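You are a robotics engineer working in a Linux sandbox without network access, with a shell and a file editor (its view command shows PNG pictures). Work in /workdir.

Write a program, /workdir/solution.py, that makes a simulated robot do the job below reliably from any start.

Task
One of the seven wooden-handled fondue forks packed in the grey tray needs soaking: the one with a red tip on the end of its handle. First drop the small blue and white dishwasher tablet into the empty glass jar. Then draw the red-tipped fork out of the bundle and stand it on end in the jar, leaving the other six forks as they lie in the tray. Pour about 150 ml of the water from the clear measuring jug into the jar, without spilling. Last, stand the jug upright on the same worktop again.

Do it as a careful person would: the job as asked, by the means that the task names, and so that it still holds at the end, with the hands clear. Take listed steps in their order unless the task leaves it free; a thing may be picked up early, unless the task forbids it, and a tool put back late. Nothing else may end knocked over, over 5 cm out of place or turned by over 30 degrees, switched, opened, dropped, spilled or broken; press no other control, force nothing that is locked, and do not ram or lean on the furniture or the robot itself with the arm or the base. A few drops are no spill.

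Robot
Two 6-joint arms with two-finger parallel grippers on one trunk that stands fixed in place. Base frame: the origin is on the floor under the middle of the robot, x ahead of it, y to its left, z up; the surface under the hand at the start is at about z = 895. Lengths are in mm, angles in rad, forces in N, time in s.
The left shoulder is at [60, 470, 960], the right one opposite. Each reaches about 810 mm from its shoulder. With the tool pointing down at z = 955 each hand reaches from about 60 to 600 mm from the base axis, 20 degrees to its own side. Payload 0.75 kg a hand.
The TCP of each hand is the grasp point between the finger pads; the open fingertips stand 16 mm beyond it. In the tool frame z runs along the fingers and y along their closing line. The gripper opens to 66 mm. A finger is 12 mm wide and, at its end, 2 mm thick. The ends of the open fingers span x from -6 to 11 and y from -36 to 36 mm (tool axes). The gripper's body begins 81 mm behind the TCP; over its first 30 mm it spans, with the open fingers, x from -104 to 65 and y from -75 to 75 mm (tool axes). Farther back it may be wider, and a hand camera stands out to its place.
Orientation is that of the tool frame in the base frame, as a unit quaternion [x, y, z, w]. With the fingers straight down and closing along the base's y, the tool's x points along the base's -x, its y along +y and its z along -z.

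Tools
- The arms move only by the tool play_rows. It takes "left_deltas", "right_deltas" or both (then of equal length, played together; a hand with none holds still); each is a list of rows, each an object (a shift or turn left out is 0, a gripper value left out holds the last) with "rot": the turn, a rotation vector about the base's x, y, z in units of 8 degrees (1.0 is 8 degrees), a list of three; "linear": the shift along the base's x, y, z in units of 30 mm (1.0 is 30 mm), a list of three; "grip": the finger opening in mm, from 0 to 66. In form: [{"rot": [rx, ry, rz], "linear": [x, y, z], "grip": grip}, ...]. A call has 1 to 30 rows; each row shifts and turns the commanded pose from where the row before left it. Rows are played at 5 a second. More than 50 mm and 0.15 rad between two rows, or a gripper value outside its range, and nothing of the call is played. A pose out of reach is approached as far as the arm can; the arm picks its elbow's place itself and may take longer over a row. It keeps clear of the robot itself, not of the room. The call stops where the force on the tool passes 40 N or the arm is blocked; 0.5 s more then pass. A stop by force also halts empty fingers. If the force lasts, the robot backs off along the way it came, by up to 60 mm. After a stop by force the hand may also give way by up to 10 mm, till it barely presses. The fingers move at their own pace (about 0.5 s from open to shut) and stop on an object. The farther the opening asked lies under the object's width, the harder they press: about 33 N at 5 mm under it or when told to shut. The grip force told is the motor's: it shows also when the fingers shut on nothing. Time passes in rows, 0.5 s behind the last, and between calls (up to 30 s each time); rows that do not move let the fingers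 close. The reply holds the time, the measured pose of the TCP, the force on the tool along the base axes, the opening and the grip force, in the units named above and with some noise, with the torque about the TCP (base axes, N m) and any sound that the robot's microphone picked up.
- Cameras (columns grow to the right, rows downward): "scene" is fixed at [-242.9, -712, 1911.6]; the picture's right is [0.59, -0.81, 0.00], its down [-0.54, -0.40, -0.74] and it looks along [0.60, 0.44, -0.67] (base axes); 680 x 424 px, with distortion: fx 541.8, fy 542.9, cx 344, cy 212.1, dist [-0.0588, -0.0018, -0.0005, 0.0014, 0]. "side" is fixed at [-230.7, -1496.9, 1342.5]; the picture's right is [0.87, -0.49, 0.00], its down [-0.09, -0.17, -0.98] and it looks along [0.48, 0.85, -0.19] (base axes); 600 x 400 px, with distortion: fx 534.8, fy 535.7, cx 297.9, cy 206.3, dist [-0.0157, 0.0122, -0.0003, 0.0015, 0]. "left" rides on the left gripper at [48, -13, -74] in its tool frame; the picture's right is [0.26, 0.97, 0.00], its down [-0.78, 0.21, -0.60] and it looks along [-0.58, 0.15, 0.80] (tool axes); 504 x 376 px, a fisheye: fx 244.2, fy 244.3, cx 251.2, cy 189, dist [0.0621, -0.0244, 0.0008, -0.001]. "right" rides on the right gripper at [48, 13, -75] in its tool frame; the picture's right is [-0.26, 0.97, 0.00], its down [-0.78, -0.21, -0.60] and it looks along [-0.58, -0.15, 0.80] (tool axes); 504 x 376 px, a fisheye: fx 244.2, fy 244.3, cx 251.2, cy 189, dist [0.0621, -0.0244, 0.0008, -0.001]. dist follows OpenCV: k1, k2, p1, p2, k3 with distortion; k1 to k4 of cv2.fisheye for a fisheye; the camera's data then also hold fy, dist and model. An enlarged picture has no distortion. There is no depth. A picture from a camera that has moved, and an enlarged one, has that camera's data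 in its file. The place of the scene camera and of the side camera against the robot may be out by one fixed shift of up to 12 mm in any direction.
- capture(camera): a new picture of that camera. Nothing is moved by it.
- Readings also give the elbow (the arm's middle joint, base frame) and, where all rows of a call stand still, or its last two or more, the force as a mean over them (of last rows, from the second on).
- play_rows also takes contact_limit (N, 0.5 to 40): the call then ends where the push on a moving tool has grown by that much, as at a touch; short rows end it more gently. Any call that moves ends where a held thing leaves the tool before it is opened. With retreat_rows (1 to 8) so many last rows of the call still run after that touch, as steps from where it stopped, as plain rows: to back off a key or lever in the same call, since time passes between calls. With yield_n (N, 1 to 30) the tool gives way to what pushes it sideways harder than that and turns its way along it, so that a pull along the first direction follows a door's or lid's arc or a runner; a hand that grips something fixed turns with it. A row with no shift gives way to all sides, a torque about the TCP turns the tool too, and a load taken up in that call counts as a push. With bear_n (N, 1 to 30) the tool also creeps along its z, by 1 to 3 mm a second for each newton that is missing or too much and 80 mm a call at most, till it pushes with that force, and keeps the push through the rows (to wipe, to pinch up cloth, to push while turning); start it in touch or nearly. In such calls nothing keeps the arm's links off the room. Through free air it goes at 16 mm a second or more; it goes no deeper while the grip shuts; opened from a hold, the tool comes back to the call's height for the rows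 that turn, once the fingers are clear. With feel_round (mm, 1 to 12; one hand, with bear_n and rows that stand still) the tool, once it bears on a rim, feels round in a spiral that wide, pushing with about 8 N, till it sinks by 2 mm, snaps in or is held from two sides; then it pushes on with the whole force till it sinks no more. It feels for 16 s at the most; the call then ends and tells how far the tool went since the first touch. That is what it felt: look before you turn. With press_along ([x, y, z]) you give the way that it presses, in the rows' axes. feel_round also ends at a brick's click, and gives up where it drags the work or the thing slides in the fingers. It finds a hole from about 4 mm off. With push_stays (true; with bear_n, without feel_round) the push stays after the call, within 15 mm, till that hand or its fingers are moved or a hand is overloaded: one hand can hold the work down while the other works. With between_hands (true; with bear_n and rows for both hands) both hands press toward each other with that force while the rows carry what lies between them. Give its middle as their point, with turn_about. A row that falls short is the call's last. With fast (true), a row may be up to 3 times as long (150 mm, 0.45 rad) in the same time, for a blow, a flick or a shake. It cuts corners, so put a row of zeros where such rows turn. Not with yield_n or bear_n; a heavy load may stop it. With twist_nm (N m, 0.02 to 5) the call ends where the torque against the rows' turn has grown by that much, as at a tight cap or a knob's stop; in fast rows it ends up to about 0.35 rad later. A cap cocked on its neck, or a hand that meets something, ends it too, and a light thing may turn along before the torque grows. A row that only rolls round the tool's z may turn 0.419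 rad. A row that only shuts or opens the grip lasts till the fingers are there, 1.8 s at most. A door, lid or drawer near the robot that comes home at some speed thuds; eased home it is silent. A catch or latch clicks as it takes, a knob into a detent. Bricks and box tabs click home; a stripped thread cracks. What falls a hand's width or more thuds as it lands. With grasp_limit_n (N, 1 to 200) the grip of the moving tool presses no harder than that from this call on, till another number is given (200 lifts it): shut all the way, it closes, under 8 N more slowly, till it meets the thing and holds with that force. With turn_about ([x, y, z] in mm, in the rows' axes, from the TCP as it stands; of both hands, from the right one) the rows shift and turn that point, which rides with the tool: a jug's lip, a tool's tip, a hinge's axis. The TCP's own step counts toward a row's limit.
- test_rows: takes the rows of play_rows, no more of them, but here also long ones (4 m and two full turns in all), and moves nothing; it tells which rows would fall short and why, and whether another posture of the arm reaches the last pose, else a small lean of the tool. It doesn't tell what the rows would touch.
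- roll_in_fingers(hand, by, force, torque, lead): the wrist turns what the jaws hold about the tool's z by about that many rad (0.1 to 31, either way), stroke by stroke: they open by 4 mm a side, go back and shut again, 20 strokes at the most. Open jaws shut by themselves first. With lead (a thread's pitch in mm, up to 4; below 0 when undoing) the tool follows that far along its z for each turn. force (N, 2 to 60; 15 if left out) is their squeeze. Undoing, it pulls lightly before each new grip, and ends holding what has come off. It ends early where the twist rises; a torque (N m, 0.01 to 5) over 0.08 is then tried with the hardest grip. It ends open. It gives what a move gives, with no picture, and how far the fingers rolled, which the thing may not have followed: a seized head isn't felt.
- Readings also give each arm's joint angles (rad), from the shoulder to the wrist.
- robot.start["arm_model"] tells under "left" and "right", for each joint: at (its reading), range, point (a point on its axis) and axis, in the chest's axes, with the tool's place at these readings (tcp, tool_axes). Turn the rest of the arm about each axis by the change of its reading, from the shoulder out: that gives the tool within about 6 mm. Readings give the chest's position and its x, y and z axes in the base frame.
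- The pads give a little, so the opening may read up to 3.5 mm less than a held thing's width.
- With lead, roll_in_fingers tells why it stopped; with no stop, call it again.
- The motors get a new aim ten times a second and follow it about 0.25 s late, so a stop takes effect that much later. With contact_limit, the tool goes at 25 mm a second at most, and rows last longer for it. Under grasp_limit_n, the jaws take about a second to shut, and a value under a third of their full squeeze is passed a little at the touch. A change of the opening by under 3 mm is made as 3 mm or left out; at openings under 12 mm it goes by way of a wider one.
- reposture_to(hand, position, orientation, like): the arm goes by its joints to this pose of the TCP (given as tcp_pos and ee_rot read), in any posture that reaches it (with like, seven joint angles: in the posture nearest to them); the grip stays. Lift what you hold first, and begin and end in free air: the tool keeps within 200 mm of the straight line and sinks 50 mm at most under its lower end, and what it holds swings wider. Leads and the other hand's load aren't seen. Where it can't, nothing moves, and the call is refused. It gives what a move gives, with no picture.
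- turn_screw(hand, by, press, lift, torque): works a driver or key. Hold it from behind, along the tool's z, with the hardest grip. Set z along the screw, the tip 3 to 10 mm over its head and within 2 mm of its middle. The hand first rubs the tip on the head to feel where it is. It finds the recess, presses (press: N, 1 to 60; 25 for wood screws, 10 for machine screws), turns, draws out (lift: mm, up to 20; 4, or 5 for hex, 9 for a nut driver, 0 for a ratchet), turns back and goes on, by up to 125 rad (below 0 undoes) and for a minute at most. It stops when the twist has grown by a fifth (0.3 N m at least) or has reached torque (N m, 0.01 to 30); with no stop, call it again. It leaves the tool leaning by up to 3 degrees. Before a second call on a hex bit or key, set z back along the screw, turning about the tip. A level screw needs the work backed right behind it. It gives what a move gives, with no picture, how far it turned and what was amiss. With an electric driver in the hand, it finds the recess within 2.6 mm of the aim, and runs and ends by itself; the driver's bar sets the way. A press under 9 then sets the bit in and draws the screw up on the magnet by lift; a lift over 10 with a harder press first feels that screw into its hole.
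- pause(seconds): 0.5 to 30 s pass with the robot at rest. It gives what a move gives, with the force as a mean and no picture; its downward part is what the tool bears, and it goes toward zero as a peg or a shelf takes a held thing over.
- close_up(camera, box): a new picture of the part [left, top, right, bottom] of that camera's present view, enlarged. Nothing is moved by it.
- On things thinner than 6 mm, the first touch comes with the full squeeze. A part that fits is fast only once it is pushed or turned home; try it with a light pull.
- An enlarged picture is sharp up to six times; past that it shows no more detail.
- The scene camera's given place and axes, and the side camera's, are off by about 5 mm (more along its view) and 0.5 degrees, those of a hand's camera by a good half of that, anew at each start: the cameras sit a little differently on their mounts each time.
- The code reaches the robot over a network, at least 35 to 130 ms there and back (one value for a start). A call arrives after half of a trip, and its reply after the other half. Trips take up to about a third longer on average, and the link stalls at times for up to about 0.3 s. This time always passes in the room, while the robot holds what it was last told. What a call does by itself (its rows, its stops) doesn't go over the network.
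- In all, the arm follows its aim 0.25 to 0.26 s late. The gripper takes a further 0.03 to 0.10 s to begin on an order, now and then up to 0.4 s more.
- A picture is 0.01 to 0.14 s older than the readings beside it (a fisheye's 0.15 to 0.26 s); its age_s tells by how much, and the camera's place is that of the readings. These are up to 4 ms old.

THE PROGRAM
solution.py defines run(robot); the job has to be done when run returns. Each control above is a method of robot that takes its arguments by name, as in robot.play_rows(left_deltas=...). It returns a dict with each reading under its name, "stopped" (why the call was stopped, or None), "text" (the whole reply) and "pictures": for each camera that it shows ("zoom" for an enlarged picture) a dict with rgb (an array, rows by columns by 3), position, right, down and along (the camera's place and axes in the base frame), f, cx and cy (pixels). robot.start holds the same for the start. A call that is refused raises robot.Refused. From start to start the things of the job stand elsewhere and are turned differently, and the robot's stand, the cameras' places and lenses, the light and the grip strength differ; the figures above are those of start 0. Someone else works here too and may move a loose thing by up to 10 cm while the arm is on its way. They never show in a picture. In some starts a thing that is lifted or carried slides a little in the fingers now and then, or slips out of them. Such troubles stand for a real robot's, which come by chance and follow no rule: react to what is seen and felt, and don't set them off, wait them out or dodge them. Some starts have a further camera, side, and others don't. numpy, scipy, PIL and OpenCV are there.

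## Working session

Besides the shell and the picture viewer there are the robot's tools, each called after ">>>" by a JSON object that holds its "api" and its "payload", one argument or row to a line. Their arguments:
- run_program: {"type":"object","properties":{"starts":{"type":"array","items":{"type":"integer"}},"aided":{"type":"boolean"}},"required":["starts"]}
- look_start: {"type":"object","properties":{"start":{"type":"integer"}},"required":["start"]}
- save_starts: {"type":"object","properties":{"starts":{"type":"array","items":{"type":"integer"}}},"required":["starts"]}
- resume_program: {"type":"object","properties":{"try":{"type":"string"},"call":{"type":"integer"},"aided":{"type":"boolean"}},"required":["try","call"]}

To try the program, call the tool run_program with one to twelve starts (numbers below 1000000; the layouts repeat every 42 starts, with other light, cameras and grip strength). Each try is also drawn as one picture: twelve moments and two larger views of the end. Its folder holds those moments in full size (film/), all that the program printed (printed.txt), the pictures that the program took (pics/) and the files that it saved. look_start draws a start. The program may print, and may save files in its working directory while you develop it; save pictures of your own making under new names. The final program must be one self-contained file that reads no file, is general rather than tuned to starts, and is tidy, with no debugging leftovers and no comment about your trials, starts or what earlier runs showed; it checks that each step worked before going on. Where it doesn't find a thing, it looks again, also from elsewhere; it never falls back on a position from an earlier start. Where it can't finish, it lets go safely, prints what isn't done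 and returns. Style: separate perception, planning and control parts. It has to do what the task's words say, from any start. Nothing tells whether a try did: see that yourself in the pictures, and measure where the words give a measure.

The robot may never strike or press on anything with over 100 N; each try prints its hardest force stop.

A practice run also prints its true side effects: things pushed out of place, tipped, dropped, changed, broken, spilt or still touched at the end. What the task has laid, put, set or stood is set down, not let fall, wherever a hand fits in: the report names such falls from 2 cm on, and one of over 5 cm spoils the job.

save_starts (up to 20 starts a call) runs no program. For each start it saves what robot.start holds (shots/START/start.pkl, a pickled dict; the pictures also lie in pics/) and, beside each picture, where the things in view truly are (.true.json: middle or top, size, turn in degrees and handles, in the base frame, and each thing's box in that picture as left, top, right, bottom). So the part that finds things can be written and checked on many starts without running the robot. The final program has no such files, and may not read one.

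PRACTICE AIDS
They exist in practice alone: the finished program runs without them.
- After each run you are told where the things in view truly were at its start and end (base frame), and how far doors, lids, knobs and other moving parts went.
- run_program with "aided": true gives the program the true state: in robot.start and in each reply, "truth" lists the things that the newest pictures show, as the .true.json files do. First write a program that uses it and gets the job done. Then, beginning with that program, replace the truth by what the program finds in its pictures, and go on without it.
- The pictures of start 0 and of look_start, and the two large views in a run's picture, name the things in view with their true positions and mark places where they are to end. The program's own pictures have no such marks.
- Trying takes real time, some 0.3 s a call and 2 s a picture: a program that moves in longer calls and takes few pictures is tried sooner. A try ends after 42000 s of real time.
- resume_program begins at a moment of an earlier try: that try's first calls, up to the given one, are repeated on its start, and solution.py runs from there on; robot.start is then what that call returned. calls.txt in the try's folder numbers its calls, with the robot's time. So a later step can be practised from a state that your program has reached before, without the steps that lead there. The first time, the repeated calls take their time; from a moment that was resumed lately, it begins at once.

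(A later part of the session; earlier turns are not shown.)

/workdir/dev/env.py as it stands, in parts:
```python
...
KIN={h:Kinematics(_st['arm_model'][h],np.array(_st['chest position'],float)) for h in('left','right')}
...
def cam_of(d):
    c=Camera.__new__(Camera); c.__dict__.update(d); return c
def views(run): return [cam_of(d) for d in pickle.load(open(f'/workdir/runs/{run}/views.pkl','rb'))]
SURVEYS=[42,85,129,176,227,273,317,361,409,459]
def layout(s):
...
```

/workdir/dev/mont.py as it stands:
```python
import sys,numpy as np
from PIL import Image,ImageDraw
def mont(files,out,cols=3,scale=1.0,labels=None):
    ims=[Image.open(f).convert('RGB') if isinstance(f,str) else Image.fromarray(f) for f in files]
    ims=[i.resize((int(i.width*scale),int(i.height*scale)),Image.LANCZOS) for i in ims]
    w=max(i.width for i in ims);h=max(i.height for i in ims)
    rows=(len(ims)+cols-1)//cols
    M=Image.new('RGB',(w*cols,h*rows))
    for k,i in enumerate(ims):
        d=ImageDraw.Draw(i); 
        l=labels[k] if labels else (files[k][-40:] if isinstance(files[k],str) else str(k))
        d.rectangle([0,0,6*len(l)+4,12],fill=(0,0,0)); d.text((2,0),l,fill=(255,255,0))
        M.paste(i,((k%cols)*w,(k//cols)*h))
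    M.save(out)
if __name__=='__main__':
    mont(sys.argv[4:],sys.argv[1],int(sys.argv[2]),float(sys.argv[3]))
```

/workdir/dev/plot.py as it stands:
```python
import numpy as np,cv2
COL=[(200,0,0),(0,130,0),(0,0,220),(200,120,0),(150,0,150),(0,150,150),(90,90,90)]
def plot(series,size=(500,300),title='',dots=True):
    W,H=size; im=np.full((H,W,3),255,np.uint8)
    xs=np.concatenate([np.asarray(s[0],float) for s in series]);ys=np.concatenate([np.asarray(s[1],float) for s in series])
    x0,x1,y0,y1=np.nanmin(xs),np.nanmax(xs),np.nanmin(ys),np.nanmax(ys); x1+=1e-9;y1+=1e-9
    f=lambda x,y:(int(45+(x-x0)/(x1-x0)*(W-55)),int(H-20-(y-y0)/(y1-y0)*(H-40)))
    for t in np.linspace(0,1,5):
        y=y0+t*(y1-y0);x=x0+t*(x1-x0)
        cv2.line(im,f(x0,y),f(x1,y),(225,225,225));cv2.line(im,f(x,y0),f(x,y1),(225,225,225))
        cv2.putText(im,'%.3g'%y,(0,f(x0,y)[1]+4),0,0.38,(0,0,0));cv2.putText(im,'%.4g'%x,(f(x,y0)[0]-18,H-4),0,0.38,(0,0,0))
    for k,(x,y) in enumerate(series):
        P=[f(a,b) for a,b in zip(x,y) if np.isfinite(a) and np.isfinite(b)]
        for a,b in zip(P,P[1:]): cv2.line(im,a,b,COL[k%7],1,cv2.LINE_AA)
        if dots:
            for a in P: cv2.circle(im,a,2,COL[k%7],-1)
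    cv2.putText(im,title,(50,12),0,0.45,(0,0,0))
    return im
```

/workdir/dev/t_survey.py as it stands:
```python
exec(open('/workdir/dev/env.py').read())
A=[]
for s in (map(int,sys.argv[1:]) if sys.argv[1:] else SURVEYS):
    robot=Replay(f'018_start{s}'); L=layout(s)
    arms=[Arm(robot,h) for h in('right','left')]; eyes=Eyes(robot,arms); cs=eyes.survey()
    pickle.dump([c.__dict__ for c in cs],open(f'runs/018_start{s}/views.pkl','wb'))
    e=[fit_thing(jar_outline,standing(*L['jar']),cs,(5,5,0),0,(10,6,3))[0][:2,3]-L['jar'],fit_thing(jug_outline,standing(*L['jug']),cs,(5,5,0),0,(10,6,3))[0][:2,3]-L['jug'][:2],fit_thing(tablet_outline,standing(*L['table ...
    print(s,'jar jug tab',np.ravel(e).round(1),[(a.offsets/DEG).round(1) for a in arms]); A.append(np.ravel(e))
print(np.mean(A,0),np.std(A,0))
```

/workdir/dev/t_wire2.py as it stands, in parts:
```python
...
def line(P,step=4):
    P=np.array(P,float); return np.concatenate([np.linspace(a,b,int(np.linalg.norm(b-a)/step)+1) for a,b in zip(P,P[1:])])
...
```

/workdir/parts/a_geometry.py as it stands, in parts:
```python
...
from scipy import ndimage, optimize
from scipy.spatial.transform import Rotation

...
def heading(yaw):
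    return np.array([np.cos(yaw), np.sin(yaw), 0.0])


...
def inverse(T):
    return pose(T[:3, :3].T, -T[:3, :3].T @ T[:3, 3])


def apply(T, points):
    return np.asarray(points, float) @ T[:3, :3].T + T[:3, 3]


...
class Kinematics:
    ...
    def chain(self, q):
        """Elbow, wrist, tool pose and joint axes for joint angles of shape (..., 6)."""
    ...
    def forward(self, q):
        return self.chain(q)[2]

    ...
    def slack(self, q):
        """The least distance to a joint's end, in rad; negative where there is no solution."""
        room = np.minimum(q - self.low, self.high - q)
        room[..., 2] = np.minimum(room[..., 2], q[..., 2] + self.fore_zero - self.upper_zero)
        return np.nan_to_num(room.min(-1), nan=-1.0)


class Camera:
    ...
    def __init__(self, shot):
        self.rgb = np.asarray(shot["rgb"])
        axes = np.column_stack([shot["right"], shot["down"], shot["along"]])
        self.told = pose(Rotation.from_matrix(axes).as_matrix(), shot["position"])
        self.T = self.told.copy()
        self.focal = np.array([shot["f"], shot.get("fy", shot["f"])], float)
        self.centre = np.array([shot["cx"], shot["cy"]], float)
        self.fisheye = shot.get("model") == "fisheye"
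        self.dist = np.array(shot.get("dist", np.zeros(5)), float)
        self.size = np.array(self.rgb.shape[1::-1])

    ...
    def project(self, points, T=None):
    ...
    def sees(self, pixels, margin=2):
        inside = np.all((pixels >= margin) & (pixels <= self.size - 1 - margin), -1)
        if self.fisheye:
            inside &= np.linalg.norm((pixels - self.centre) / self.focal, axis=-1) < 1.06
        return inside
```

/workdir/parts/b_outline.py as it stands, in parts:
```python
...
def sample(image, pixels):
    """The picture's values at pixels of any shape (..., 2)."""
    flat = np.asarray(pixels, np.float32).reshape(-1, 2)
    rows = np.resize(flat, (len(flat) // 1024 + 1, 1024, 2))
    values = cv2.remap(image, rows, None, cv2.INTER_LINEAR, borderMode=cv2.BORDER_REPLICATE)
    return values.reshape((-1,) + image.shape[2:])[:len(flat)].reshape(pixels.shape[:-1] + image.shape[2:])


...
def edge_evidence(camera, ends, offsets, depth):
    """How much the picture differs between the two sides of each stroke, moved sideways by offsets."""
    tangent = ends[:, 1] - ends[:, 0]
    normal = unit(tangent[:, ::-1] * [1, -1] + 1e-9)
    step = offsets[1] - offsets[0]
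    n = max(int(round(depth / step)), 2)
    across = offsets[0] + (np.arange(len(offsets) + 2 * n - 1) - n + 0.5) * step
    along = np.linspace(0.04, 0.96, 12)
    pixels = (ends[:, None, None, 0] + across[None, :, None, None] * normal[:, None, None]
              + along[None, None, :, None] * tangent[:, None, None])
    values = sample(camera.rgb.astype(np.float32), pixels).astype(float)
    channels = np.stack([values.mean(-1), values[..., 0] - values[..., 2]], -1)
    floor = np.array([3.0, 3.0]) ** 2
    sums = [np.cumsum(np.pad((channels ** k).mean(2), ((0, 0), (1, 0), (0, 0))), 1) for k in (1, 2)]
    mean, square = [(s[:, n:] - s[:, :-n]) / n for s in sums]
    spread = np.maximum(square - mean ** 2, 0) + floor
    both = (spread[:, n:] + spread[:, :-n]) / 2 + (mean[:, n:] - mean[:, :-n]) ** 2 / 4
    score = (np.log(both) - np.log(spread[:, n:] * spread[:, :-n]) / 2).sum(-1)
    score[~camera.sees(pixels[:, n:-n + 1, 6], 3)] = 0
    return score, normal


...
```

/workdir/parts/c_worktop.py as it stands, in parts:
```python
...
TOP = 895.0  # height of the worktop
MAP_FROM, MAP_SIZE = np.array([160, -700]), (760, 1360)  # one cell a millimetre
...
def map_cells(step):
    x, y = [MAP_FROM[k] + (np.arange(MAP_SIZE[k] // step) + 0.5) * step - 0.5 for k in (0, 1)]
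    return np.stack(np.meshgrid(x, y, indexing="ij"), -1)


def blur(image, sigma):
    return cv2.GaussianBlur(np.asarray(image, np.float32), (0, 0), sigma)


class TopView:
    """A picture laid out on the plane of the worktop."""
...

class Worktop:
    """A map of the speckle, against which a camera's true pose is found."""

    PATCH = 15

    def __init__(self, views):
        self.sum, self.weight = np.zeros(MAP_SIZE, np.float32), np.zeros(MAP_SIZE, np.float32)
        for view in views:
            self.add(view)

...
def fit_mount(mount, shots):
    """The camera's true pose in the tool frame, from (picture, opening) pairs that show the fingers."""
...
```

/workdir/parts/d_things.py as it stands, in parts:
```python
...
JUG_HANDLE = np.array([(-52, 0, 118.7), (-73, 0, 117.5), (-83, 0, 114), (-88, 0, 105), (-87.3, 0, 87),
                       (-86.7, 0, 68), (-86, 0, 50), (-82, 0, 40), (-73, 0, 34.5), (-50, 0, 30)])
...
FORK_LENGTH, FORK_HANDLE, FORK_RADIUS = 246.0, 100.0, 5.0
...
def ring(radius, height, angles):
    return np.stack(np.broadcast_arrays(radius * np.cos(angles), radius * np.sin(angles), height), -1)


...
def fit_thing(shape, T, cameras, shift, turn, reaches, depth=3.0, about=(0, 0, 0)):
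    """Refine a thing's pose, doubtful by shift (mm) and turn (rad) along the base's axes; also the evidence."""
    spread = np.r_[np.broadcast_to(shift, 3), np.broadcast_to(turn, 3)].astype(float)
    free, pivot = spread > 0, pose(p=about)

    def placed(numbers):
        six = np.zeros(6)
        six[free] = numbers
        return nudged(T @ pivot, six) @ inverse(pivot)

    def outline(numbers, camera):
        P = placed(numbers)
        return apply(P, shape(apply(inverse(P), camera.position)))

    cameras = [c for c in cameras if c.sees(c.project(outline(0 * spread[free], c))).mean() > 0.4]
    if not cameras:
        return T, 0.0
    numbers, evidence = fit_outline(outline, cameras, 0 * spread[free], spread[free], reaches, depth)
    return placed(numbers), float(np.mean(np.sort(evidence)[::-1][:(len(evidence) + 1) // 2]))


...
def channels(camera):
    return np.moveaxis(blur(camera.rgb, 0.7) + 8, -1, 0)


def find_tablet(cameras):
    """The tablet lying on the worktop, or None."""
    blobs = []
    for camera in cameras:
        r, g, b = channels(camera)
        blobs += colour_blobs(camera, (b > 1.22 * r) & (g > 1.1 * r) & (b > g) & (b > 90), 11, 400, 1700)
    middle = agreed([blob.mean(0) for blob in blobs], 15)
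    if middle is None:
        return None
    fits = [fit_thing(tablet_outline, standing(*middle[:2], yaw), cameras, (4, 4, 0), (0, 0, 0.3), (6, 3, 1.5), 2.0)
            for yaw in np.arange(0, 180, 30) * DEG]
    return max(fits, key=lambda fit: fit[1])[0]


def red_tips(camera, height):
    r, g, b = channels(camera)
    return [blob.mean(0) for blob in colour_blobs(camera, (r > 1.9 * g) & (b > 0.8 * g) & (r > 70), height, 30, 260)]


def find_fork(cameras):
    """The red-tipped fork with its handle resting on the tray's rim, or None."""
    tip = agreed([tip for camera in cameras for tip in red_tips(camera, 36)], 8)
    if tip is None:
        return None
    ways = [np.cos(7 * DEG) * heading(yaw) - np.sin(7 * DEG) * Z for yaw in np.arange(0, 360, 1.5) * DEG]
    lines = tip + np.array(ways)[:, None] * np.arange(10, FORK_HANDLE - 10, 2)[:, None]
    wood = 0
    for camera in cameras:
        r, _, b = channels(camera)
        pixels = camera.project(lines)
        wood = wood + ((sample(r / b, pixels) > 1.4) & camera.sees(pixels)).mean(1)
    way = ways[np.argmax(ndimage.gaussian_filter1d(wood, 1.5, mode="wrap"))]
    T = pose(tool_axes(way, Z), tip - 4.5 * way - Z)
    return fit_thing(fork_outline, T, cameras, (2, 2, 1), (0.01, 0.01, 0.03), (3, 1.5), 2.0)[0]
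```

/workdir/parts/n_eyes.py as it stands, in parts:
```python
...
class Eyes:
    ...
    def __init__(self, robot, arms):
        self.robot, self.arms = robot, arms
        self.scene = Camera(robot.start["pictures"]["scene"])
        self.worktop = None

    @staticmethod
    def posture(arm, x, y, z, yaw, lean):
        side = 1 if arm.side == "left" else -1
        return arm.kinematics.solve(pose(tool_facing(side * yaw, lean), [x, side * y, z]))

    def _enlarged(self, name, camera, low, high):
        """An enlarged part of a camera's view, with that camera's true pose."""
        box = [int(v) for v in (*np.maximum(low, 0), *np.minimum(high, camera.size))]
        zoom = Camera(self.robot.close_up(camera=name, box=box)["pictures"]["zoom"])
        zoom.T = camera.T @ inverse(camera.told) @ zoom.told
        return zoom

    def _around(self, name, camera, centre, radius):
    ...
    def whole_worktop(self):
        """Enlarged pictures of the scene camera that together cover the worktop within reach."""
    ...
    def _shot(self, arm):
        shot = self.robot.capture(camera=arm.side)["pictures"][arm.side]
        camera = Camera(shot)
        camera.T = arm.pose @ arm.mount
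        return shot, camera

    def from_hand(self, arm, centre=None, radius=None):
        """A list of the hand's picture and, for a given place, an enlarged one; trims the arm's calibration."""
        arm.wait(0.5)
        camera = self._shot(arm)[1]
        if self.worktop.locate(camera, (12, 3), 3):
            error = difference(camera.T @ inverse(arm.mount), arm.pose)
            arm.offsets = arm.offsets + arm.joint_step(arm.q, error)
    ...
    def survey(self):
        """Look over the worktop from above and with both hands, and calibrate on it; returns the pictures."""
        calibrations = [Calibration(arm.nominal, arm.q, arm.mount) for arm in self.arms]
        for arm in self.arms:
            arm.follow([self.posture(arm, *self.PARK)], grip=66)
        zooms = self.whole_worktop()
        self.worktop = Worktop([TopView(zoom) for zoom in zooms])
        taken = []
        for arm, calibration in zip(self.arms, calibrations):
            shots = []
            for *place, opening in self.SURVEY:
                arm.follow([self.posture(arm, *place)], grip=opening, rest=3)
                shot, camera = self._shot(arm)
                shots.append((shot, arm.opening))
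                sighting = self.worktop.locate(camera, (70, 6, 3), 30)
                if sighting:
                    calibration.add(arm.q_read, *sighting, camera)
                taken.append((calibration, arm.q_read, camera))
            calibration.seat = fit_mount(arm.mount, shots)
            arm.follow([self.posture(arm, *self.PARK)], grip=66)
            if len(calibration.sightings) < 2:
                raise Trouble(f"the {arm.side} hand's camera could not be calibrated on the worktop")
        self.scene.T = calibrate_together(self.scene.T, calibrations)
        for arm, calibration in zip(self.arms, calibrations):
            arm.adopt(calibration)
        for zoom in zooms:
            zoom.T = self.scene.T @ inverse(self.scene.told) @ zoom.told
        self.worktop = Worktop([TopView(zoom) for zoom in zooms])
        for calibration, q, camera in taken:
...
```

>>> {"api": "run_program", "payload": {
  "starts": [42]
}}

```text
start 42: the program ran to its end; ended at 92 s after 51 calls; force stops 0; side effects: none; picture: runs/019_start42/film.png
truly, at the start (base frame, mm): dishwasher tablet middle [302.0, 86.0, 902.0], turned 83.0 degrees; empty jar middle [394.0, 157.0, 957.0], turned -179.0 degrees; fondue fork middle [370.0, -170.0, 916.0], turned -90.0 degrees; empty jar top [394.0, 157.0, 901.0], turned -179.0 degrees; measuring jug middle [599.0, -163.0, 965.0], turned -165.0 degrees; right worktop top [480.0, -250.0, 895.0], turned -90.0 degrees; fondue fork middle [349.0, -170.0, 916.0], turned -90.0 degrees; fondue fork middle [391.0, -170.0, 916.0], turned -90.0 degrees; thermometer button middle [366.0, -582.0, 917.0], slid to -0.0 (shut 0.0, open 5.0); probe thermometer middle [402.0, -681.0, 904.0], turned -160.0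 degrees; kettle switch middle [603.0, -438.0, 933.0], turned to 0.0 degrees (shut 0.0, open 14.0); fork tray middle [370.0, -173.0, 910.0], turned 0.0 degrees; kettle lid middle [701.0, -385.0, 1110.0], turned to -0.0 degrees (shut 0.0, open 82.0); top utensil drawer middle [495.0, -505.0, 796.0], slid to 0.0 (shut 0.0, open 410.0); fondue fork middle [307.0, -170.0, 916.0], turned -90.0 degrees; fondue fork middle [328.0, -170.0, 916.0], turned -90.0 degrees
truly, at the end (base frame, mm): dishwasher tablet middle [302.0, 86.0, 902.0], turned 83.0 degrees; empty jar middle [394.0, 157.0, 957.0], turned -179.0 degrees; fondue fork middle [370.0, -170.0, 916.0], turned -90.0 degrees; empty jar top [394.0, 157.0, 901.0], turned -179.0 degrees; measuring jug middle [599.0, -163.0, 965.0], turned -165.0 degrees; right worktop top [480.0, -250.0, 895.0], turned -90.0 degrees; fondue fork middle [349.0, -170.0, 916.0], turned -90.0 degrees; fondue fork middle [391.0, -170.0, 916.0], turned -90.0 degrees; fondue fork middle [307.0, -170.0, 916.0], turned -90.0 degrees; fondue fork middle [328.0, -170.0, 916.0], turned -90.0 degrees; fondue fork middle [412.0, -170.0, 916.0], turned -90.0 degrees; fork tray middle [370.0, -173.0, 910.0], turned 0.0 degrees; fondue fork middle [433.0, -170.0, 916.0], turned -90.0 degrees
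truly, parts that move: thermometer button slides from 0 (shut) to 5 (open) mm: -0 at the start, -0 to -0 on the way, -0 at the end; kettle switch turns from 0 (shut) to 14 (open) degrees: 0 at the start, 0 to 0 on the way, 0 at the end; kettle lid turns from 0 (shut) to 82 (open) degrees: -0 at the start, -0 to -0 on the way, -0 at the end; top utensil drawer slides from 0 (shut) to 410 (open) mm: 0 at the start, 0 to 0 on the way, 0 at the end; cooker front left knob turns from 180 (shut) to 0 (open) degrees: 180 at the start, 180 to 180 on the way, 180 at the end; cooker back left knob turns from 180 (shut) to 0 (open) degrees: 180 at the start, 180 to 180 on the way, 180 at the end; tap spout turns from -25 (shut) to 55 (open) degrees: 0 at the start, 0 to 0 on the way, 0 at the end; top cutlery drawer slides from 0 (shut) to 410 (open) mm: 0 at the start, 0 to 0 on the way, 0 at the end
```

```bash
cd /workdir; cat > dev/t_hand.py <<'EOF'
exec(open('/workdir/dev/env.py').read())
D=pickle.load(open('runs/019_start42/hand.pkl','rb')); ims=[]
K=copy.copy(KIN['left'])
for c,q,sh,op,zs,sc in D:
    K.shoulder=sh; T=K.forward(q)
    for z in zs[:1]:
        z=cam_of(z); im=np.ascontiguousarray((255*(z.rgb/255.)**0.5).astype(np.uint8))
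        for ax,col in((X,(255,0,0)),(Y,(0,255,0))):
            for zz in(0,-50,-81,-111,-150,-200):
                for t in(-100,-75,-50,-25,0,25,50,75):
                    u=z.project(apply(T,ax*t+zz*Z)); cv2.circle(im,(int(u[0]),int(u[1])),2,col,-1)
        ims.append(im)
mont(ims[:6],'out/m.png',3,1.0)
EOF
python3 dev/t_hand.py
```

```text
(no output)
```

View /workdir/out/m.png

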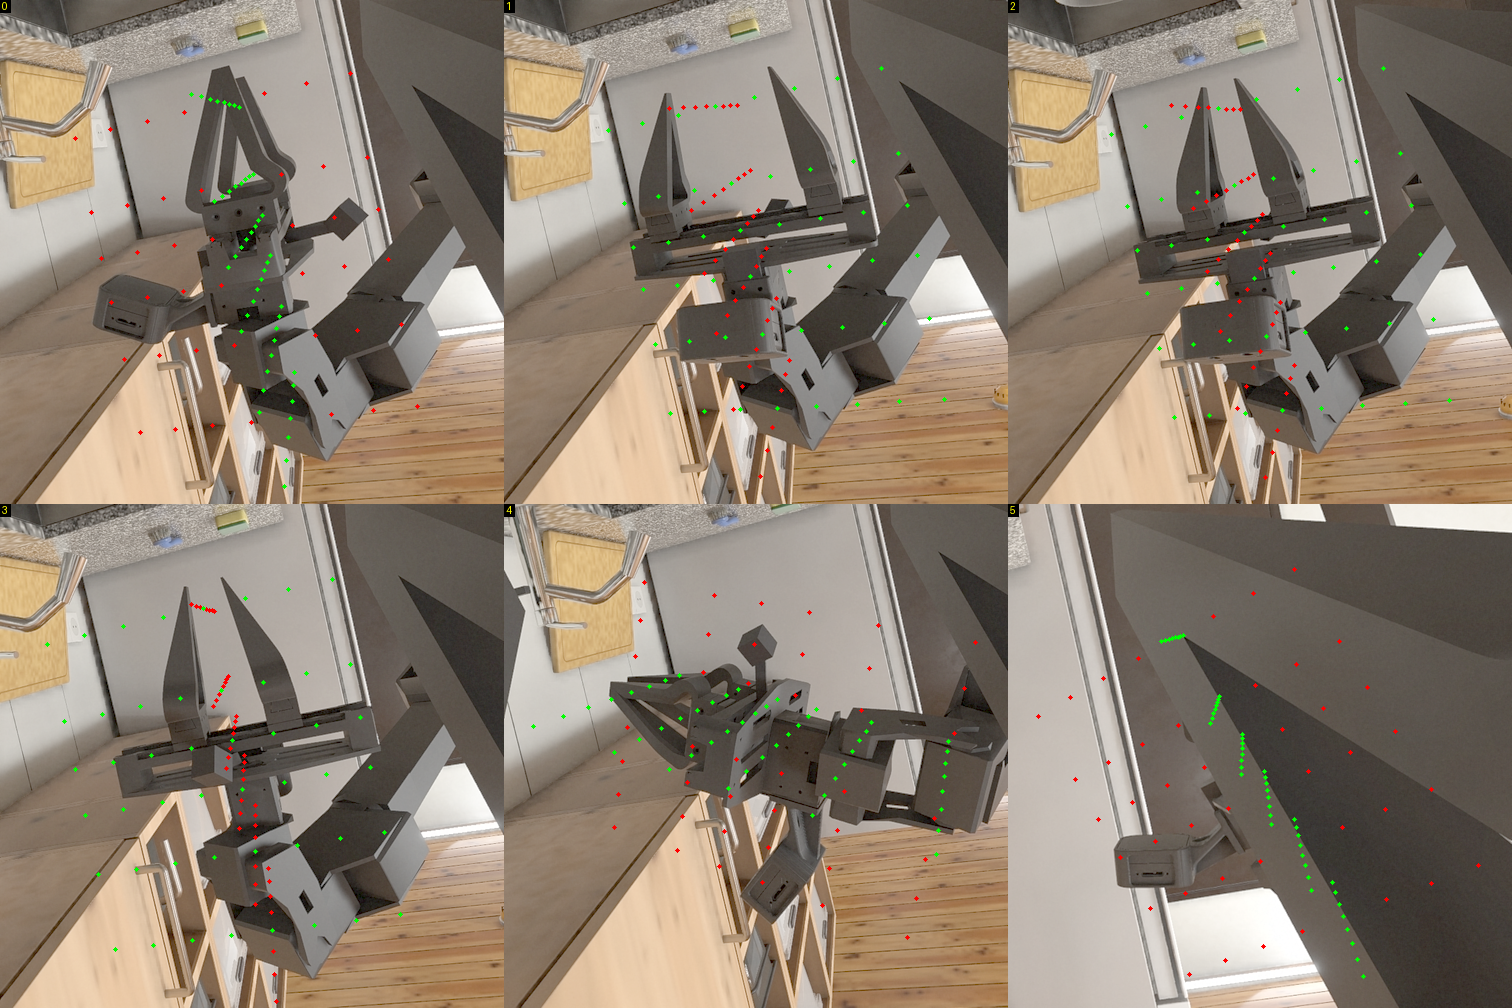

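```bash
cd /workdir; cat > dev/t_w.py <<'EOF'
exec(open('/workdir/dev/env.py').read())
for s in SURVEYS:
    cs=views(f'018_start{s}'); vs=[TopView(c) for c in cs]; L=layout(s); out=[]
    nz=sum(not c.fisheye for c in cs)
    for idx in (range(nz),range(nz,nz+4),range(nz+4,nz+8)):
        px=np.concatenate([blur(vs[i].rgb,4)[vs[i].bare][::50] for i in idx]); m=np.median(px,0); 
        hp=np.c_[L['fork'][0]+np.zeros(20),L['fork'][1]+np.linspace(35,105,20),np.linspace(920,929,20)]
        w=np.concatenate([sample(cs[i].rgb,cs[i].project(hp))[cs[i].sees(cs[i].project(hp))] for i in idx]); 
        tp=np.array([[L['fork'][0],L['fork'][1]+118,931]]); t=np.concatenate([sample(cs[i].rgb,cs[i].project(tp))[cs[i].sees(cs[i].project(tp))] for i in idx])
        tb=np.array([[*L['tablet'][:2],909]]); b=np.concatenate([sample(cs[i].rgb,cs[i].project(tb))[cs[i].sees(cs[i].project(tb))] for i in idx])
        k=m.mean()/m
        out.append('top %s wood %s tip %s tab %s'%(m.round().astype(int),(np.median(w,0)*k).round().astype(int),(np.median(t,0)*k).round().astype(int),(np.median(b,0)*k).round().astype(int)))
    print(s,' | '.join(out[:2]))
EOF
python3 dev/t_w.py 2>&1 | grep -v Warn
```

```text
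  return _methods._mean(a, axis=axis, dtype=dtype,
  ret = um.true_divide(
  out.append('top %s wood %s tip %s tab %s'%(m.round().astype(int),(np.median(w,0)*k).round().astype(int),(np.median(t,0)*k).round().astype(int),(np.median(b,0)*k).round().astype(int)))
42 top [78 72 67] wood [59 43 33] tip [115  35  30] tab [ 94 147 206] | top [116 106  95] wood [89 65 50] tip [185  79  75] tab [131 193 258]
85 top [98 91 81] wood [79 56 40] tip [152  53  49] tab [116 176 242] | top [118 114 107] wood [91 69 54] tip [129  60  47] tab [118 177 239]
129 top [97 90 84] wood [72 52 38] tip [150  54  49] tab [113 173 236] | top [125 119 110] wood [98 70 52] tip [130  67  54] tab [160 228 274]
176 top [75 70 64] wood [75 60 50] tip [141  69  67] tab [103 159 221] | top [96 87 79] wood [87 69 58] tip [95 68 61] tab [ 74 102 133]
227 top [78 74 66] wood [62 45 32] tip [117  36  34] tab [ 84 129 178] | top [102  91  80] wood [77 55 41] tip [158  64  59] tab [-9223372036854775808 -9223372036854775808 -9223372036854775808]
273 top [90 77 66] wood [63 45 32] tip [125  38  32] tab [ 99 151 206] | top [135 123 108] wood [93 66 46] tip [187  73  67] tab [-9223372036854775808 -9223372036854775808 -9223372036854775808]
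317 top [99 93 88] wood [86 63 46] tip [159  55  51] tab [120 178 239] | top [110 108 106] wood [99 74 58] tip [149  64  56] tab [128 188 248]
361 top [111  97  81] wood [87 63 43] tip [175  66  60] tab [126 184 250] | top [115 104  89] wood [70 48 35] tip [146  58  52] tab [120 179 245]
409 top [108 105 100] wood [109  87  71] tip [153  50  45] tab [130 192 251] | top [160 153 144] wood [137 101  77] tip [230 109  98] tab [209 253 270]
459 top [78 74 68] wood [73 54 40] tip [138  49  46] tab [ 79 119 162] | top [99 96 91] wood [89 68 54] tip [157  63  61] tab [ 93 137 182]
```

```bash
cd /workdir; cat > parts/f_space.py <<'EOF'


# ======================================================================================
# Planning: the free space, and ways through it. Bodies are arrays of balls (x, y, z, radius).
# ======================================================================================

LOW = 45.0  # nothing that lies on the front of the worktop stands higher
NO_BALLS = np.zeros((0, 4))
FINGER_BALLS = np.array([(3.5, 1, 11, 5.5), (4.5, 2.5, 1, 7.5), (5, 4, -11, 10), (6, 5.5, -26, 14), (8, 7, -44, 19)])
HAND_BALLS = np.array([(0, -58, -84, 23), (0, -20, -84, 26), (0, 20, -84, 26), (0, 58, -84, 23),
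                       (-84, 0, -114, 30), (-45, 0, -125, 18), (0, 0, -118, 32), (0, 0, -162, 38)], float)


def balls(points, radius):
    points = np.asarray(points, float)
    return np.concatenate([points, np.broadcast_to(radius, points.shape[:-1])[..., None]], -1)


def placed(T, body):
    """A body at a pose, or at each of many poses."""
    return balls(np.einsum("...ij,nj->...ni", T[..., :3, :3], body[:, :3]) + T[..., None, :3, 3], body[:, 3])


def gaps(body, other):
    """The least distance between two bodies."""
    apart = np.linalg.norm(body[..., :, None, :3] - other[..., None, :, :3], axis=-1)
    return (apart - body[..., :, None, 3] - other[..., None, :, 3]).min((-1, -2), initial=np.inf)


TABLET_BALLS = balls([(-7, 0, 7), (7, 0, 7)], 16)
FORK_BALLS = balls(np.outer(np.linspace(4, FORK_LENGTH - 4, 18), Z), 7)
HANDLE_BALLS = balls(JUG_HANDLE, 9)
JUG_BALLS = np.concatenate([balls(ring(r, z, np.arange(8) * np.pi / 4), 16) for r, z in
                            ((30, 14), (32, 52), (33, 90), (35, 127))] + [HANDLE_BALLS, balls([(51, 0, 135)], 8)])


class Figure:
    """An arm as balls, with its fingers at some opening (None leaves them out) and with what it holds."""

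    def __init__(self, arm, opening, held=NO_BALLS):
        self.kinematics = arm.kinematics
        camera = balls([apply(arm.mount, [0, 0, -8])], 17)
        fingers = [] if opening is None else [(FINGER_BALLS + [0, opening / 2, 0, 0]) * [1, side, 1, 1] for side in (-1, 1)]
        self.hand = np.concatenate([HAND_BALLS, camera, *fingers, held])

    def at(self, q):
        """The links and the hand at joint angles (n, 6)."""
        elbow, wrist, T, _ = self.kinematics.chain(q)
        joints = np.stack([np.broadcast_to(self.kinematics.shoulder, elbow.shape), elbow, wrist], -2)
        shares = np.array([(1, 0, 0), (0.7, 0.3, 0), (0.35, 0.65, 0), (0, 1, 0), (0, 0.8, 0.2), (0, 0.6, 0.4),
                           (0, 0.4, 0.6), (0, 0.2, 0.8), (0, 0, 1)])
        return balls(shares @ joints, np.array([75, 50, 50, 50, 38, 36, 40, 36, 38])), placed(T, self.hand)

    def whole(self, q):
        return np.concatenate(self.at(np.atleast_2d(q)), 1).reshape(-1, 4)


def ease(kinematics, q):
    """1 in a comfortable posture, down to 0 at a joint's end, a straight wrist or a stretched elbow."""
    bend = q[..., 2] + kinematics.fore_zero - kinematics.upper_zero
    measures = [(kinematics.slack(q) - 0.04) / 0.25, (q[..., 4] - 0.2) / 0.35, (bend - 0.4) / 0.5]
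    return np.nan_to_num(np.minimum(np.min(measures, 0), 1), nan=-1.0)


class Room:
    """What stands still: the wall, the cupboards over the worktop, and whatever hides the worktop's back half."""

    CELL, TALL = 10, 260.0
    BACK_HALF, CUPBOARDS, WALL = 310, 230, 600  # from the worktop's front edge
    CUPBOARD_FOOT = 1375.0

    def __init__(self, front, covered):
        self.front, self.covered = front, covered
        back = map_cells(self.CELL)[..., 0] > front + self.BACK_HALF
        self.to_tall = ndimage.distance_transform_edt(~(covered & back)) * self.CELL - self.CELL
        self.to_covered = ndimage.distance_transform_edt(~covered) * self.CELL - self.CELL

    def _lookup(self, layer, points):
        cells = (points[..., :2] - MAP_FROM + 0.5) / self.CELL - 0.5
        return ndimage.map_coordinates(layer, np.moveaxis(cells, -1, 0), order=1, mode="nearest")

    def bare_around(self, points):
        return self._lookup(self.to_covered, np.asarray(points, float))

    def distance(self, points):
        x, z = points[..., 0] - self.front, points[..., 2]
        return np.min([beside_or_over(self._lookup(self.to_tall, points), z - TOP - self.TALL),
                       beside_or_over(self.CUPBOARDS - x, self.CUPBOARD_FOOT - z), self.WALL - x], 0)


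def beside_or_over(beside, over):
    """The distance from a block, given how far a point lies beside it and over it."""
    return np.hypot(np.maximum(beside, 0), np.maximum(over, 0)) + np.minimum(np.maximum(beside, over), 0)


class Space:
    """Where a figure may go among the room, upright vessels (pose, radius, height) and other bodies."""

    def __init__(self, figure, room, vessels=(), bodies=(), low=False):
        self.figure, self.room, self.vessels, self.low = figure, room, vessels, low
        self.bodies = np.concatenate([NO_BALLS, *bodies])

    def clearance(self, q):
        """How far the figure is from touching anything, at joint angles (n, 6); -1 in a bad posture."""
        result = np.full(len(q), -1.0)
        good = ease(self.figure.kinematics, q) > 0
        links, hand = self.figure.at(q[good])
        body = np.concatenate([links[:, 2:], hand], 1)
        points, height = body[..., :3], body[..., 2] - TOP
        distances = [self.room.distance(points)]
        if self.low:
            distances.append(beside_or_over(self.room.bare_around(points), height - LOW))
            distances.append(height + 20)
        else:
            distances.append(height - LOW)
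        for T, radius, top in self.vessels:
            distances.append(beside_or_over(np.linalg.norm(points[..., :2] - T[:2, 3], axis=-1) - radius, height - top))
        result[good] = np.min([(np.min(distances, 0) - body[..., 3]).min(1), gaps(body, self.bodies),
                               gaps(hand, links[:, :7]) + 20], 0)
        return result

    def route(self, start, goal, low, high, scale, joints=lambda states: states):
        """A short way between two states by way of others between low and high, as joint angles; or None.

        scale turns a state's numbers into something like mm; joints gives the joint angles of states.
        """
        chance = np.random.default_rng(0)
        nearby = np.linspace(start, goal, 200) + chance.normal(size=(200, len(start))) * 110 / scale
        states = np.vstack([start, goal, np.clip(nearby, low, high), chance.uniform(low, high, (500, len(start)))])
        room = self.clearance(joints(states))

        def leg(a, b):
            count = int(np.abs((states[b] - states[a]) * scale).max() / 12) + 2
            return joints(np.linspace(states[a], states[b], count))

        for margin in (35, 22, 12):
            nodes = np.r_[0, 1, 2 + np.flatnonzero(room[2:] > margin + 5)[:160]]
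            lengths = np.linalg.norm((states[nodes, None] - states[nodes]) * scale, axis=-1) + 60
            passed = {}
            for _ in range(250):
                before = csgraph.dijkstra(lengths, indices=0, return_predecessors=True)[1]
                if before[1] < 0:
                    break
                way = [1]
                while way[0]:
                    way.insert(0, before[way[0]])
                for a, b in zip(way, way[1:]):
                    if (a, b) not in passed:
                        q = leg(nodes[a], nodes[b])
                        ahead = np.linalg.norm((states[nodes[a]] - states[nodes[b]]) * scale) * np.linspace(0, 1, len(q))
                        need = np.minimum(room[nodes[a]] - 2 + 0.1 * ahead, room[nodes[b]] - 2 + 0.1 * ahead[::-1])
                        if np.any(self.clearance(q) < np.minimum(need, margin)) or np.abs(np.diff(q, axis=0)).max() > 0.25:
                            lengths[a, b] = lengths[b, a] = np.inf
                            break
                        passed[a, b] = q
                else:
                    return np.concatenate([passed[a, b] for a, b in zip(way, way[1:])])
        return None

    def joint_route(self, start, goal):
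        kinematics = self.figure.kinematics
        low, high = np.minimum(start, goal) - 0.6, np.maximum(start, goal) + 0.6
        low, high = np.maximum(low, kinematics.low), np.minimum(high, kinematics.high)
        return self.route(start, goal, low, high, np.array([450, 450, 350, 170, 200, 110]))
EOF
sed -i 's/^from scipy.spatial.transform import Rotation/from scipy.sparse import csgraph\nfrom scipy.spatial.transform import Rotation/' parts/a_geometry.py
python3 - <<'EOF'
p='/workdir/parts/d_things.py'; s=open(p).read()
s=s.replace("def placed(numbers):","def moved(numbers):").replace("P = placed(numbers)","P = moved(numbers)").replace("return placed(numbers), float","return moved(numbers), float")
open(p,'w').write(s)
p='/workdir/parts/c_worktop.py'; s=open(p).read()
s=s.replace('''class Worktop:
''','''def white_balance(views):
    """The gains that make the worktop a middle grey in these views."""
    colours = np.concatenate([blur(view.rgb, 4)[view.bare][::20] for view in views] + [np.full((1, 3), 100)])
    return (100 / np.median(colours, 0)).astype(np.float32)


def covered_cells(views, step):
    """The worktop's front edge, and the cells of the map in which no view shows the bare worktop."""
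    bare = np.zeros(MAP_SIZE, bool)
    for view in views:
        colour = blur(view.rgb, 4)
        grey = (np.ptp(colour, axis=-1) < 0.2 * colour.max(-1)) & (colour.max(-1) < 160)
        bare |= cv2.morphologyEx((view.bare & grey).astype(np.uint8), cv2.MORPH_OPEN, np.ones((11, 11))) > 0
    share = bare.mean(1)
    front = MAP_FROM[0] + 3 + np.argmax(share > 0.4 * share.max())
    covered = cv2.resize(bare.astype(np.float32), None, fx=1 / step, fy=1 / step, interpolation=cv2.INTER_AREA) < 0.5
    return front, ndimage.binary_opening(covered, np.ones((2, 2)))


class Worktop:
''')
open(p,'w').write(s)
p='/workdir/parts/n_eyes.py'; s=open(p).read()
s=s.replace('''        self.worktop = None
''','''        self.worktop = None
        self.gains = {}
''')
s=s.replace('''        zoom.T = camera.T @ inverse(camera.told) @ zoom.told
        return zoom''','''        zoom.T = camera.T @ inverse(camera.told) @ zoom.told
        zoom.rgb *= self.gains.get(name, 1)
        return zoom''')
s=s.replace('''        camera.T = arm.pose @ arm.mount
        return shot, camera
''','''        camera.T = arm.pose @ arm.mount
        camera.rgb *= self.gains.get(arm.side, 1)
        return shot, camera

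    def _balance(self, name, cameras):
        self.gains[name] = white_balance([TopView(camera) for camera in cameras])
        for camera in cameras:
            camera.rgb *= self.gains[name]
''')
s=s.replace('''        zooms = self.whole_worktop()
        self.worktop = Worktop([TopView(zoom) for zoom in zooms])
        taken''','''        zooms = self.whole_worktop()
        self._balance("scene", zooms)
        self.worktop = Worktop([TopView(zoom) for zoom in zooms])
        taken''')
s=s.replace('''            calibration.seat = fit_mount(arm.mount, shots)
''','''            calibration.seat = fit_mount(arm.mount, shots)
            self._balance(arm.side, [camera for owner, _, camera in taken if owner is calibration])
''')
open(p,'w').write(s)
p='/workdir/parts/a_geometry.py'; s=open(p).read()
s=s.replace('self.rgb = np.asarray(shot["rgb"])','self.rgb = np.array(shot["rgb"], np.float32)')
open(p,'w').write(s)
p='/workdir/parts/b_outline.py'; s=open(p).read()
s=s.replace('camera.rgb.astype(np.float32)','camera.rgb')
open(p,'w').write(s)
p='/workdir/parts/d_things.py'; s=open(p).read()
s=s.replace("(b > 1.22 * r) & (g > 1.1 * r) & (b > g) & (b > 90)","(b > 1.35 * r) & (g > 1.15 * r) & (b > g) & (b > 90)")
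s=s.replace("(r > 1.9 * g) & (b > 0.8 * g) & (r > 70)","(r > 1.75 * g) & (b > 0.8 * g) & (r > 70)").replace("(sample(r / b, pixels) > 1.4)","(sample(r / b, pixels) > 1.3)")
open(p,'w').write(s)
EOF
sed -i 's/Image.fromarray(f) for f in files/Image.fromarray(np.clip(f,0,255).astype(np.uint8)) for f in files/' dev/mont.py
(python3 dev/t_survey.py 42 85 129 176 227 > out/a.txt; python3 dev/t_find.py 42 85 129 176 227 >> out/a.txt) & (python3 dev/t_survey.py 273 317 361 409 459 > out/b.txt;  python3 dev/t_find.py 273 317 361 409 459 >> out/b.txt); wait; cat out/a.txt out/b.txt | grep -v "jar jug tab" | cut -c1-170 | sed 's/array//g;s/np.float64//g'
cat > dev/t_v.py <<'EOF'
exec(open('/workdir/dev/env.py').read())
ims=[]
for s in SURVEYS:
    L=layout(s); cs=views(f'018_start{s}'); vs=[TopView(c) for c in cs]
    front,cov=covered_cells(vs,10); print(s,front,L['x0'],L['dy'])
    pickle.dump((front,cov),open(f'runs/018_start{s}/room.pkl','wb'))
    im=np.ascontiguousarray(np.kron(np.where(cov[...,None],[60,60,60],[220,220,220]),np.ones((4,4,1))).astype(np.uint8))
    P=lambda p:tuple(int(v*.4) for v in (np.array(p[:2])-MAP_FROM)[::-1])
    for k in('jar','jug'): cv2.circle(im,P(L[k]),18,(255,0,0),1)
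    cv2.line(im,P(L['jug']),P(L['jug'][:2]-90*heading(L['jug'][2])[:2]),(255,0,0),1)
    cv2.line(im,P([front+310,-700]),P([front+310,700]),(0,0,255),1)
    ims.append(im)
mont(ims,'out/m.png',3,0.9,[str(s) for s in SURVEYS])
EOF
python3 dev/t_v.py
```

```text
[ 1.26 -0.45  1.69 -0.29 -0.8   2.37] [1.38 2.06 1.18 1.69 1.45 1.88]
42 asjar 1.22 jar[ 0.  -2.6] 0.95 jug[ 1.6 -1.2] 0.89 [672. 232.] 0.80 [246.  42.] 0.76 [ 351. -179.]
    asjug 1.35 jug[ 1.5 -1. ] 0.83 jar[ 0.4 -3.4] 0.82 [668. 231.] 0.69 [245.  38.] 0.66 [ 350. -184.]
    yaw 1.0 -0.1 tab (([-0.32, -0.09]), (-0.1)) fork (([1.04, 0.77, 1.2 ]), ([ 0.  , -0.99, -0.12])) 5.4s
85 asjar 1.32 jar[1.4 1. ] 0.95 jug[0.8 1.2] 0.76 [680. 211.] 0.73 [718.  97.] 0.70 [ 339. -249.]
    asjug 1.28 jug[1.  0.5] 1.05 jar[1.7 0.7] 0.78 [698. 115.] 0.67 [ 339. -243.] 0.65 [685. 211.]
    yaw 2.0 0.1 tab (([-0.57,  4.38]), (0.5)) fork (([-0.5 ,  4.83,  1.33]), ([-0.  , -0.99, -0.12])) 6.8s
129 asjar 1.27 jar[-0.1 -0. ] 1.00 jug[0.5 0.3] 0.81 [357. -32.] 0.77 [609. 207.] 0.71 [ 358. -107.]
    asjug 1.34 jug[0.9 0.3] 0.97 jar[ 0.4 -0.2] 0.84 [353. -33.] 0.72 [599. 190.] 0.69 [ 355. -116.]
    yaw 1.0 0.2 tab (([-1.94,  2.1 ]), (-1.3)) fork (([-0.35,  2.43,  2.42]), ([ 0.  , -0.99, -0.12])) 5.4s
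176 asjar 1.31 jar[3.7 2.3] 1.16 jug[3.9 2.7] 0.93 [411.  52.] 0.82 [348.  51.] 0.76 [413. 135.]
    asjug 1.48 jug[4.3 1.9] 0.92 jar[3.9 2.7] 0.83 [407. 139.] 0.82 [352.  54.] 0.80 [409.  64.]
    yaw 1.0 -0.5 tab (([2.05, 4.99]), (-0.7)) fork (([2.76, 5.2 , 1.57]), ([ 0.  , -0.99, -0.12])) 6.4s
227 asjar 1.25 jar[ 1.3 -3. ] 0.95 jug[ 1.2 -3. ] 0.86 [613. 198.] 0.75 [639. 166.] 0.74 [ 594. -248.]
    asjug 1.31 jug[ 1.7 -3. ] 0.90 jar[ 1.4 -3. ] 0.88 [608. 204.] 0.80 [634. 167.] 0.67 [ 593. -245.]
    yaw 1.0 0.1 tab (([-1.64,  0.8 ]), (0.6)) fork (([-1.06, -0.4 ,  1.3 ]), ([-0.  , -0.99, -0.12])) 6.3s
[ 0.49 -2.1   1.36 -2.91 -0.83 -1.25] [0.26 1.38 1.36 1.26 0.76 3.82]
273 asjar 1.26 jar[ 0.7 -0.9] 1.02 jug[ 0.4 -3.4] 1.00 [616. 172.] 0.88 [628. 127.] 0.82 [633. 201.]
    asjug 1.37 jug[ 0.8 -3.7] 1.04 [609. 163.] 0.96 jar[ 0.5 -0.9] 0.95 [630. 120.] 0.84 [652. 208.]
    yaw 0.0 -1.2 tab (([-1.6 ,  3.71]), (-0.1)) fork (([-0.56,  2.98, -0.91]), ([ 0.  , -0.99, -0.12])) 5.9s
317 asjar 1.27 jar[ 0.3 -1. ] 0.97 jug[ 5.9 -4. ] 0.86 [663. 134.] 0.79 [610. 201.] 0.71 [ 652. -312.]
    asjug 1.27 jug[ 2.6 -1.3] 0.94 jar[ 0.7 -1.2] 0.79 [672. 130.] 0.76 [613. 195.] 0.68 [ 653. -313.]
    yaw 1.0 -0.3 tab (([-1.09,  2.42]), (-0.1)) fork (([1.07, 2.12, 1.47]), ([ 0.01, -0.99, -0.12])) 6.1s
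361 asjar 1.24 jar[ 0.2 -4.2] 0.99 jug[-0.9 -2.5] 0.95 [613. 151.] 0.88 [624. 197.] 0.72 [ 565. -121.]
    asjug 1.31 jug[-0.2 -3.9] 0.96 [606. 151.] 0.90 jar[ 0.2 -3.5] 0.85 [624. 198.] 0.66 [ 566. -122.]
    yaw 1.0 -0.8 tab (([-1.5, -5.1]), (0.6)) fork (([-0.67,  1.73,  0.28]), ([ 0.01, -0.99, -0.12])) 5.6s
409 asjar 1.19 jar[ 0.9 -3.3] 0.96 jug[ 1.  -3.4] 0.73 [625. 246.] 0.72 [569.  11.] 0.55 [552. 168.]
    asjug 1.44 jug[ 1.9 -3.7] 0.84 jar[ 2.  -3.7] 0.73 [582.   8.] 0.71 [622. 255.] 0.52 [542. 155.]
    yaw 0.0 0.2 tab (([-0.64, -5.03]), (-1.8)) fork (([ 1.03, -0.69, -0.09]), ([ 0.01, -0.99, -0.13])) 5.6s
459 asjar 1.38 jar[ 0.4 -1.1] 1.03 jug[ 2.1 -0.8] 0.82 [666. 144.] 0.79 [689. 121.] 0.73 [685. 212.]
    asjug 1.35 jug[ 2.3 -0.8] 0.97 jar[ 0.8 -2.2] 0.81 [694. 121.] 0.77 [661. 147.] 0.76 [691. 213.]
    yaw 2.0 1.1 tab (([ 0.12, -1.72]), (1.4)) fork (([0.68, 0.73, 1.26]), ([ 0.  , -0.99, -0.12])) 6.6s
42 283 280.0 0.0
85 280 280.0 -100.0
129 231 230.0 -50.0
176 283 280.0 0.0
227 231 230.0 -50.0
273 229 230.0 -100.0
317 230 230.0 -50.0
361 229 230.0 -100.0
409 219 230.0 -50.0
459 281 280.0 -100.0
```

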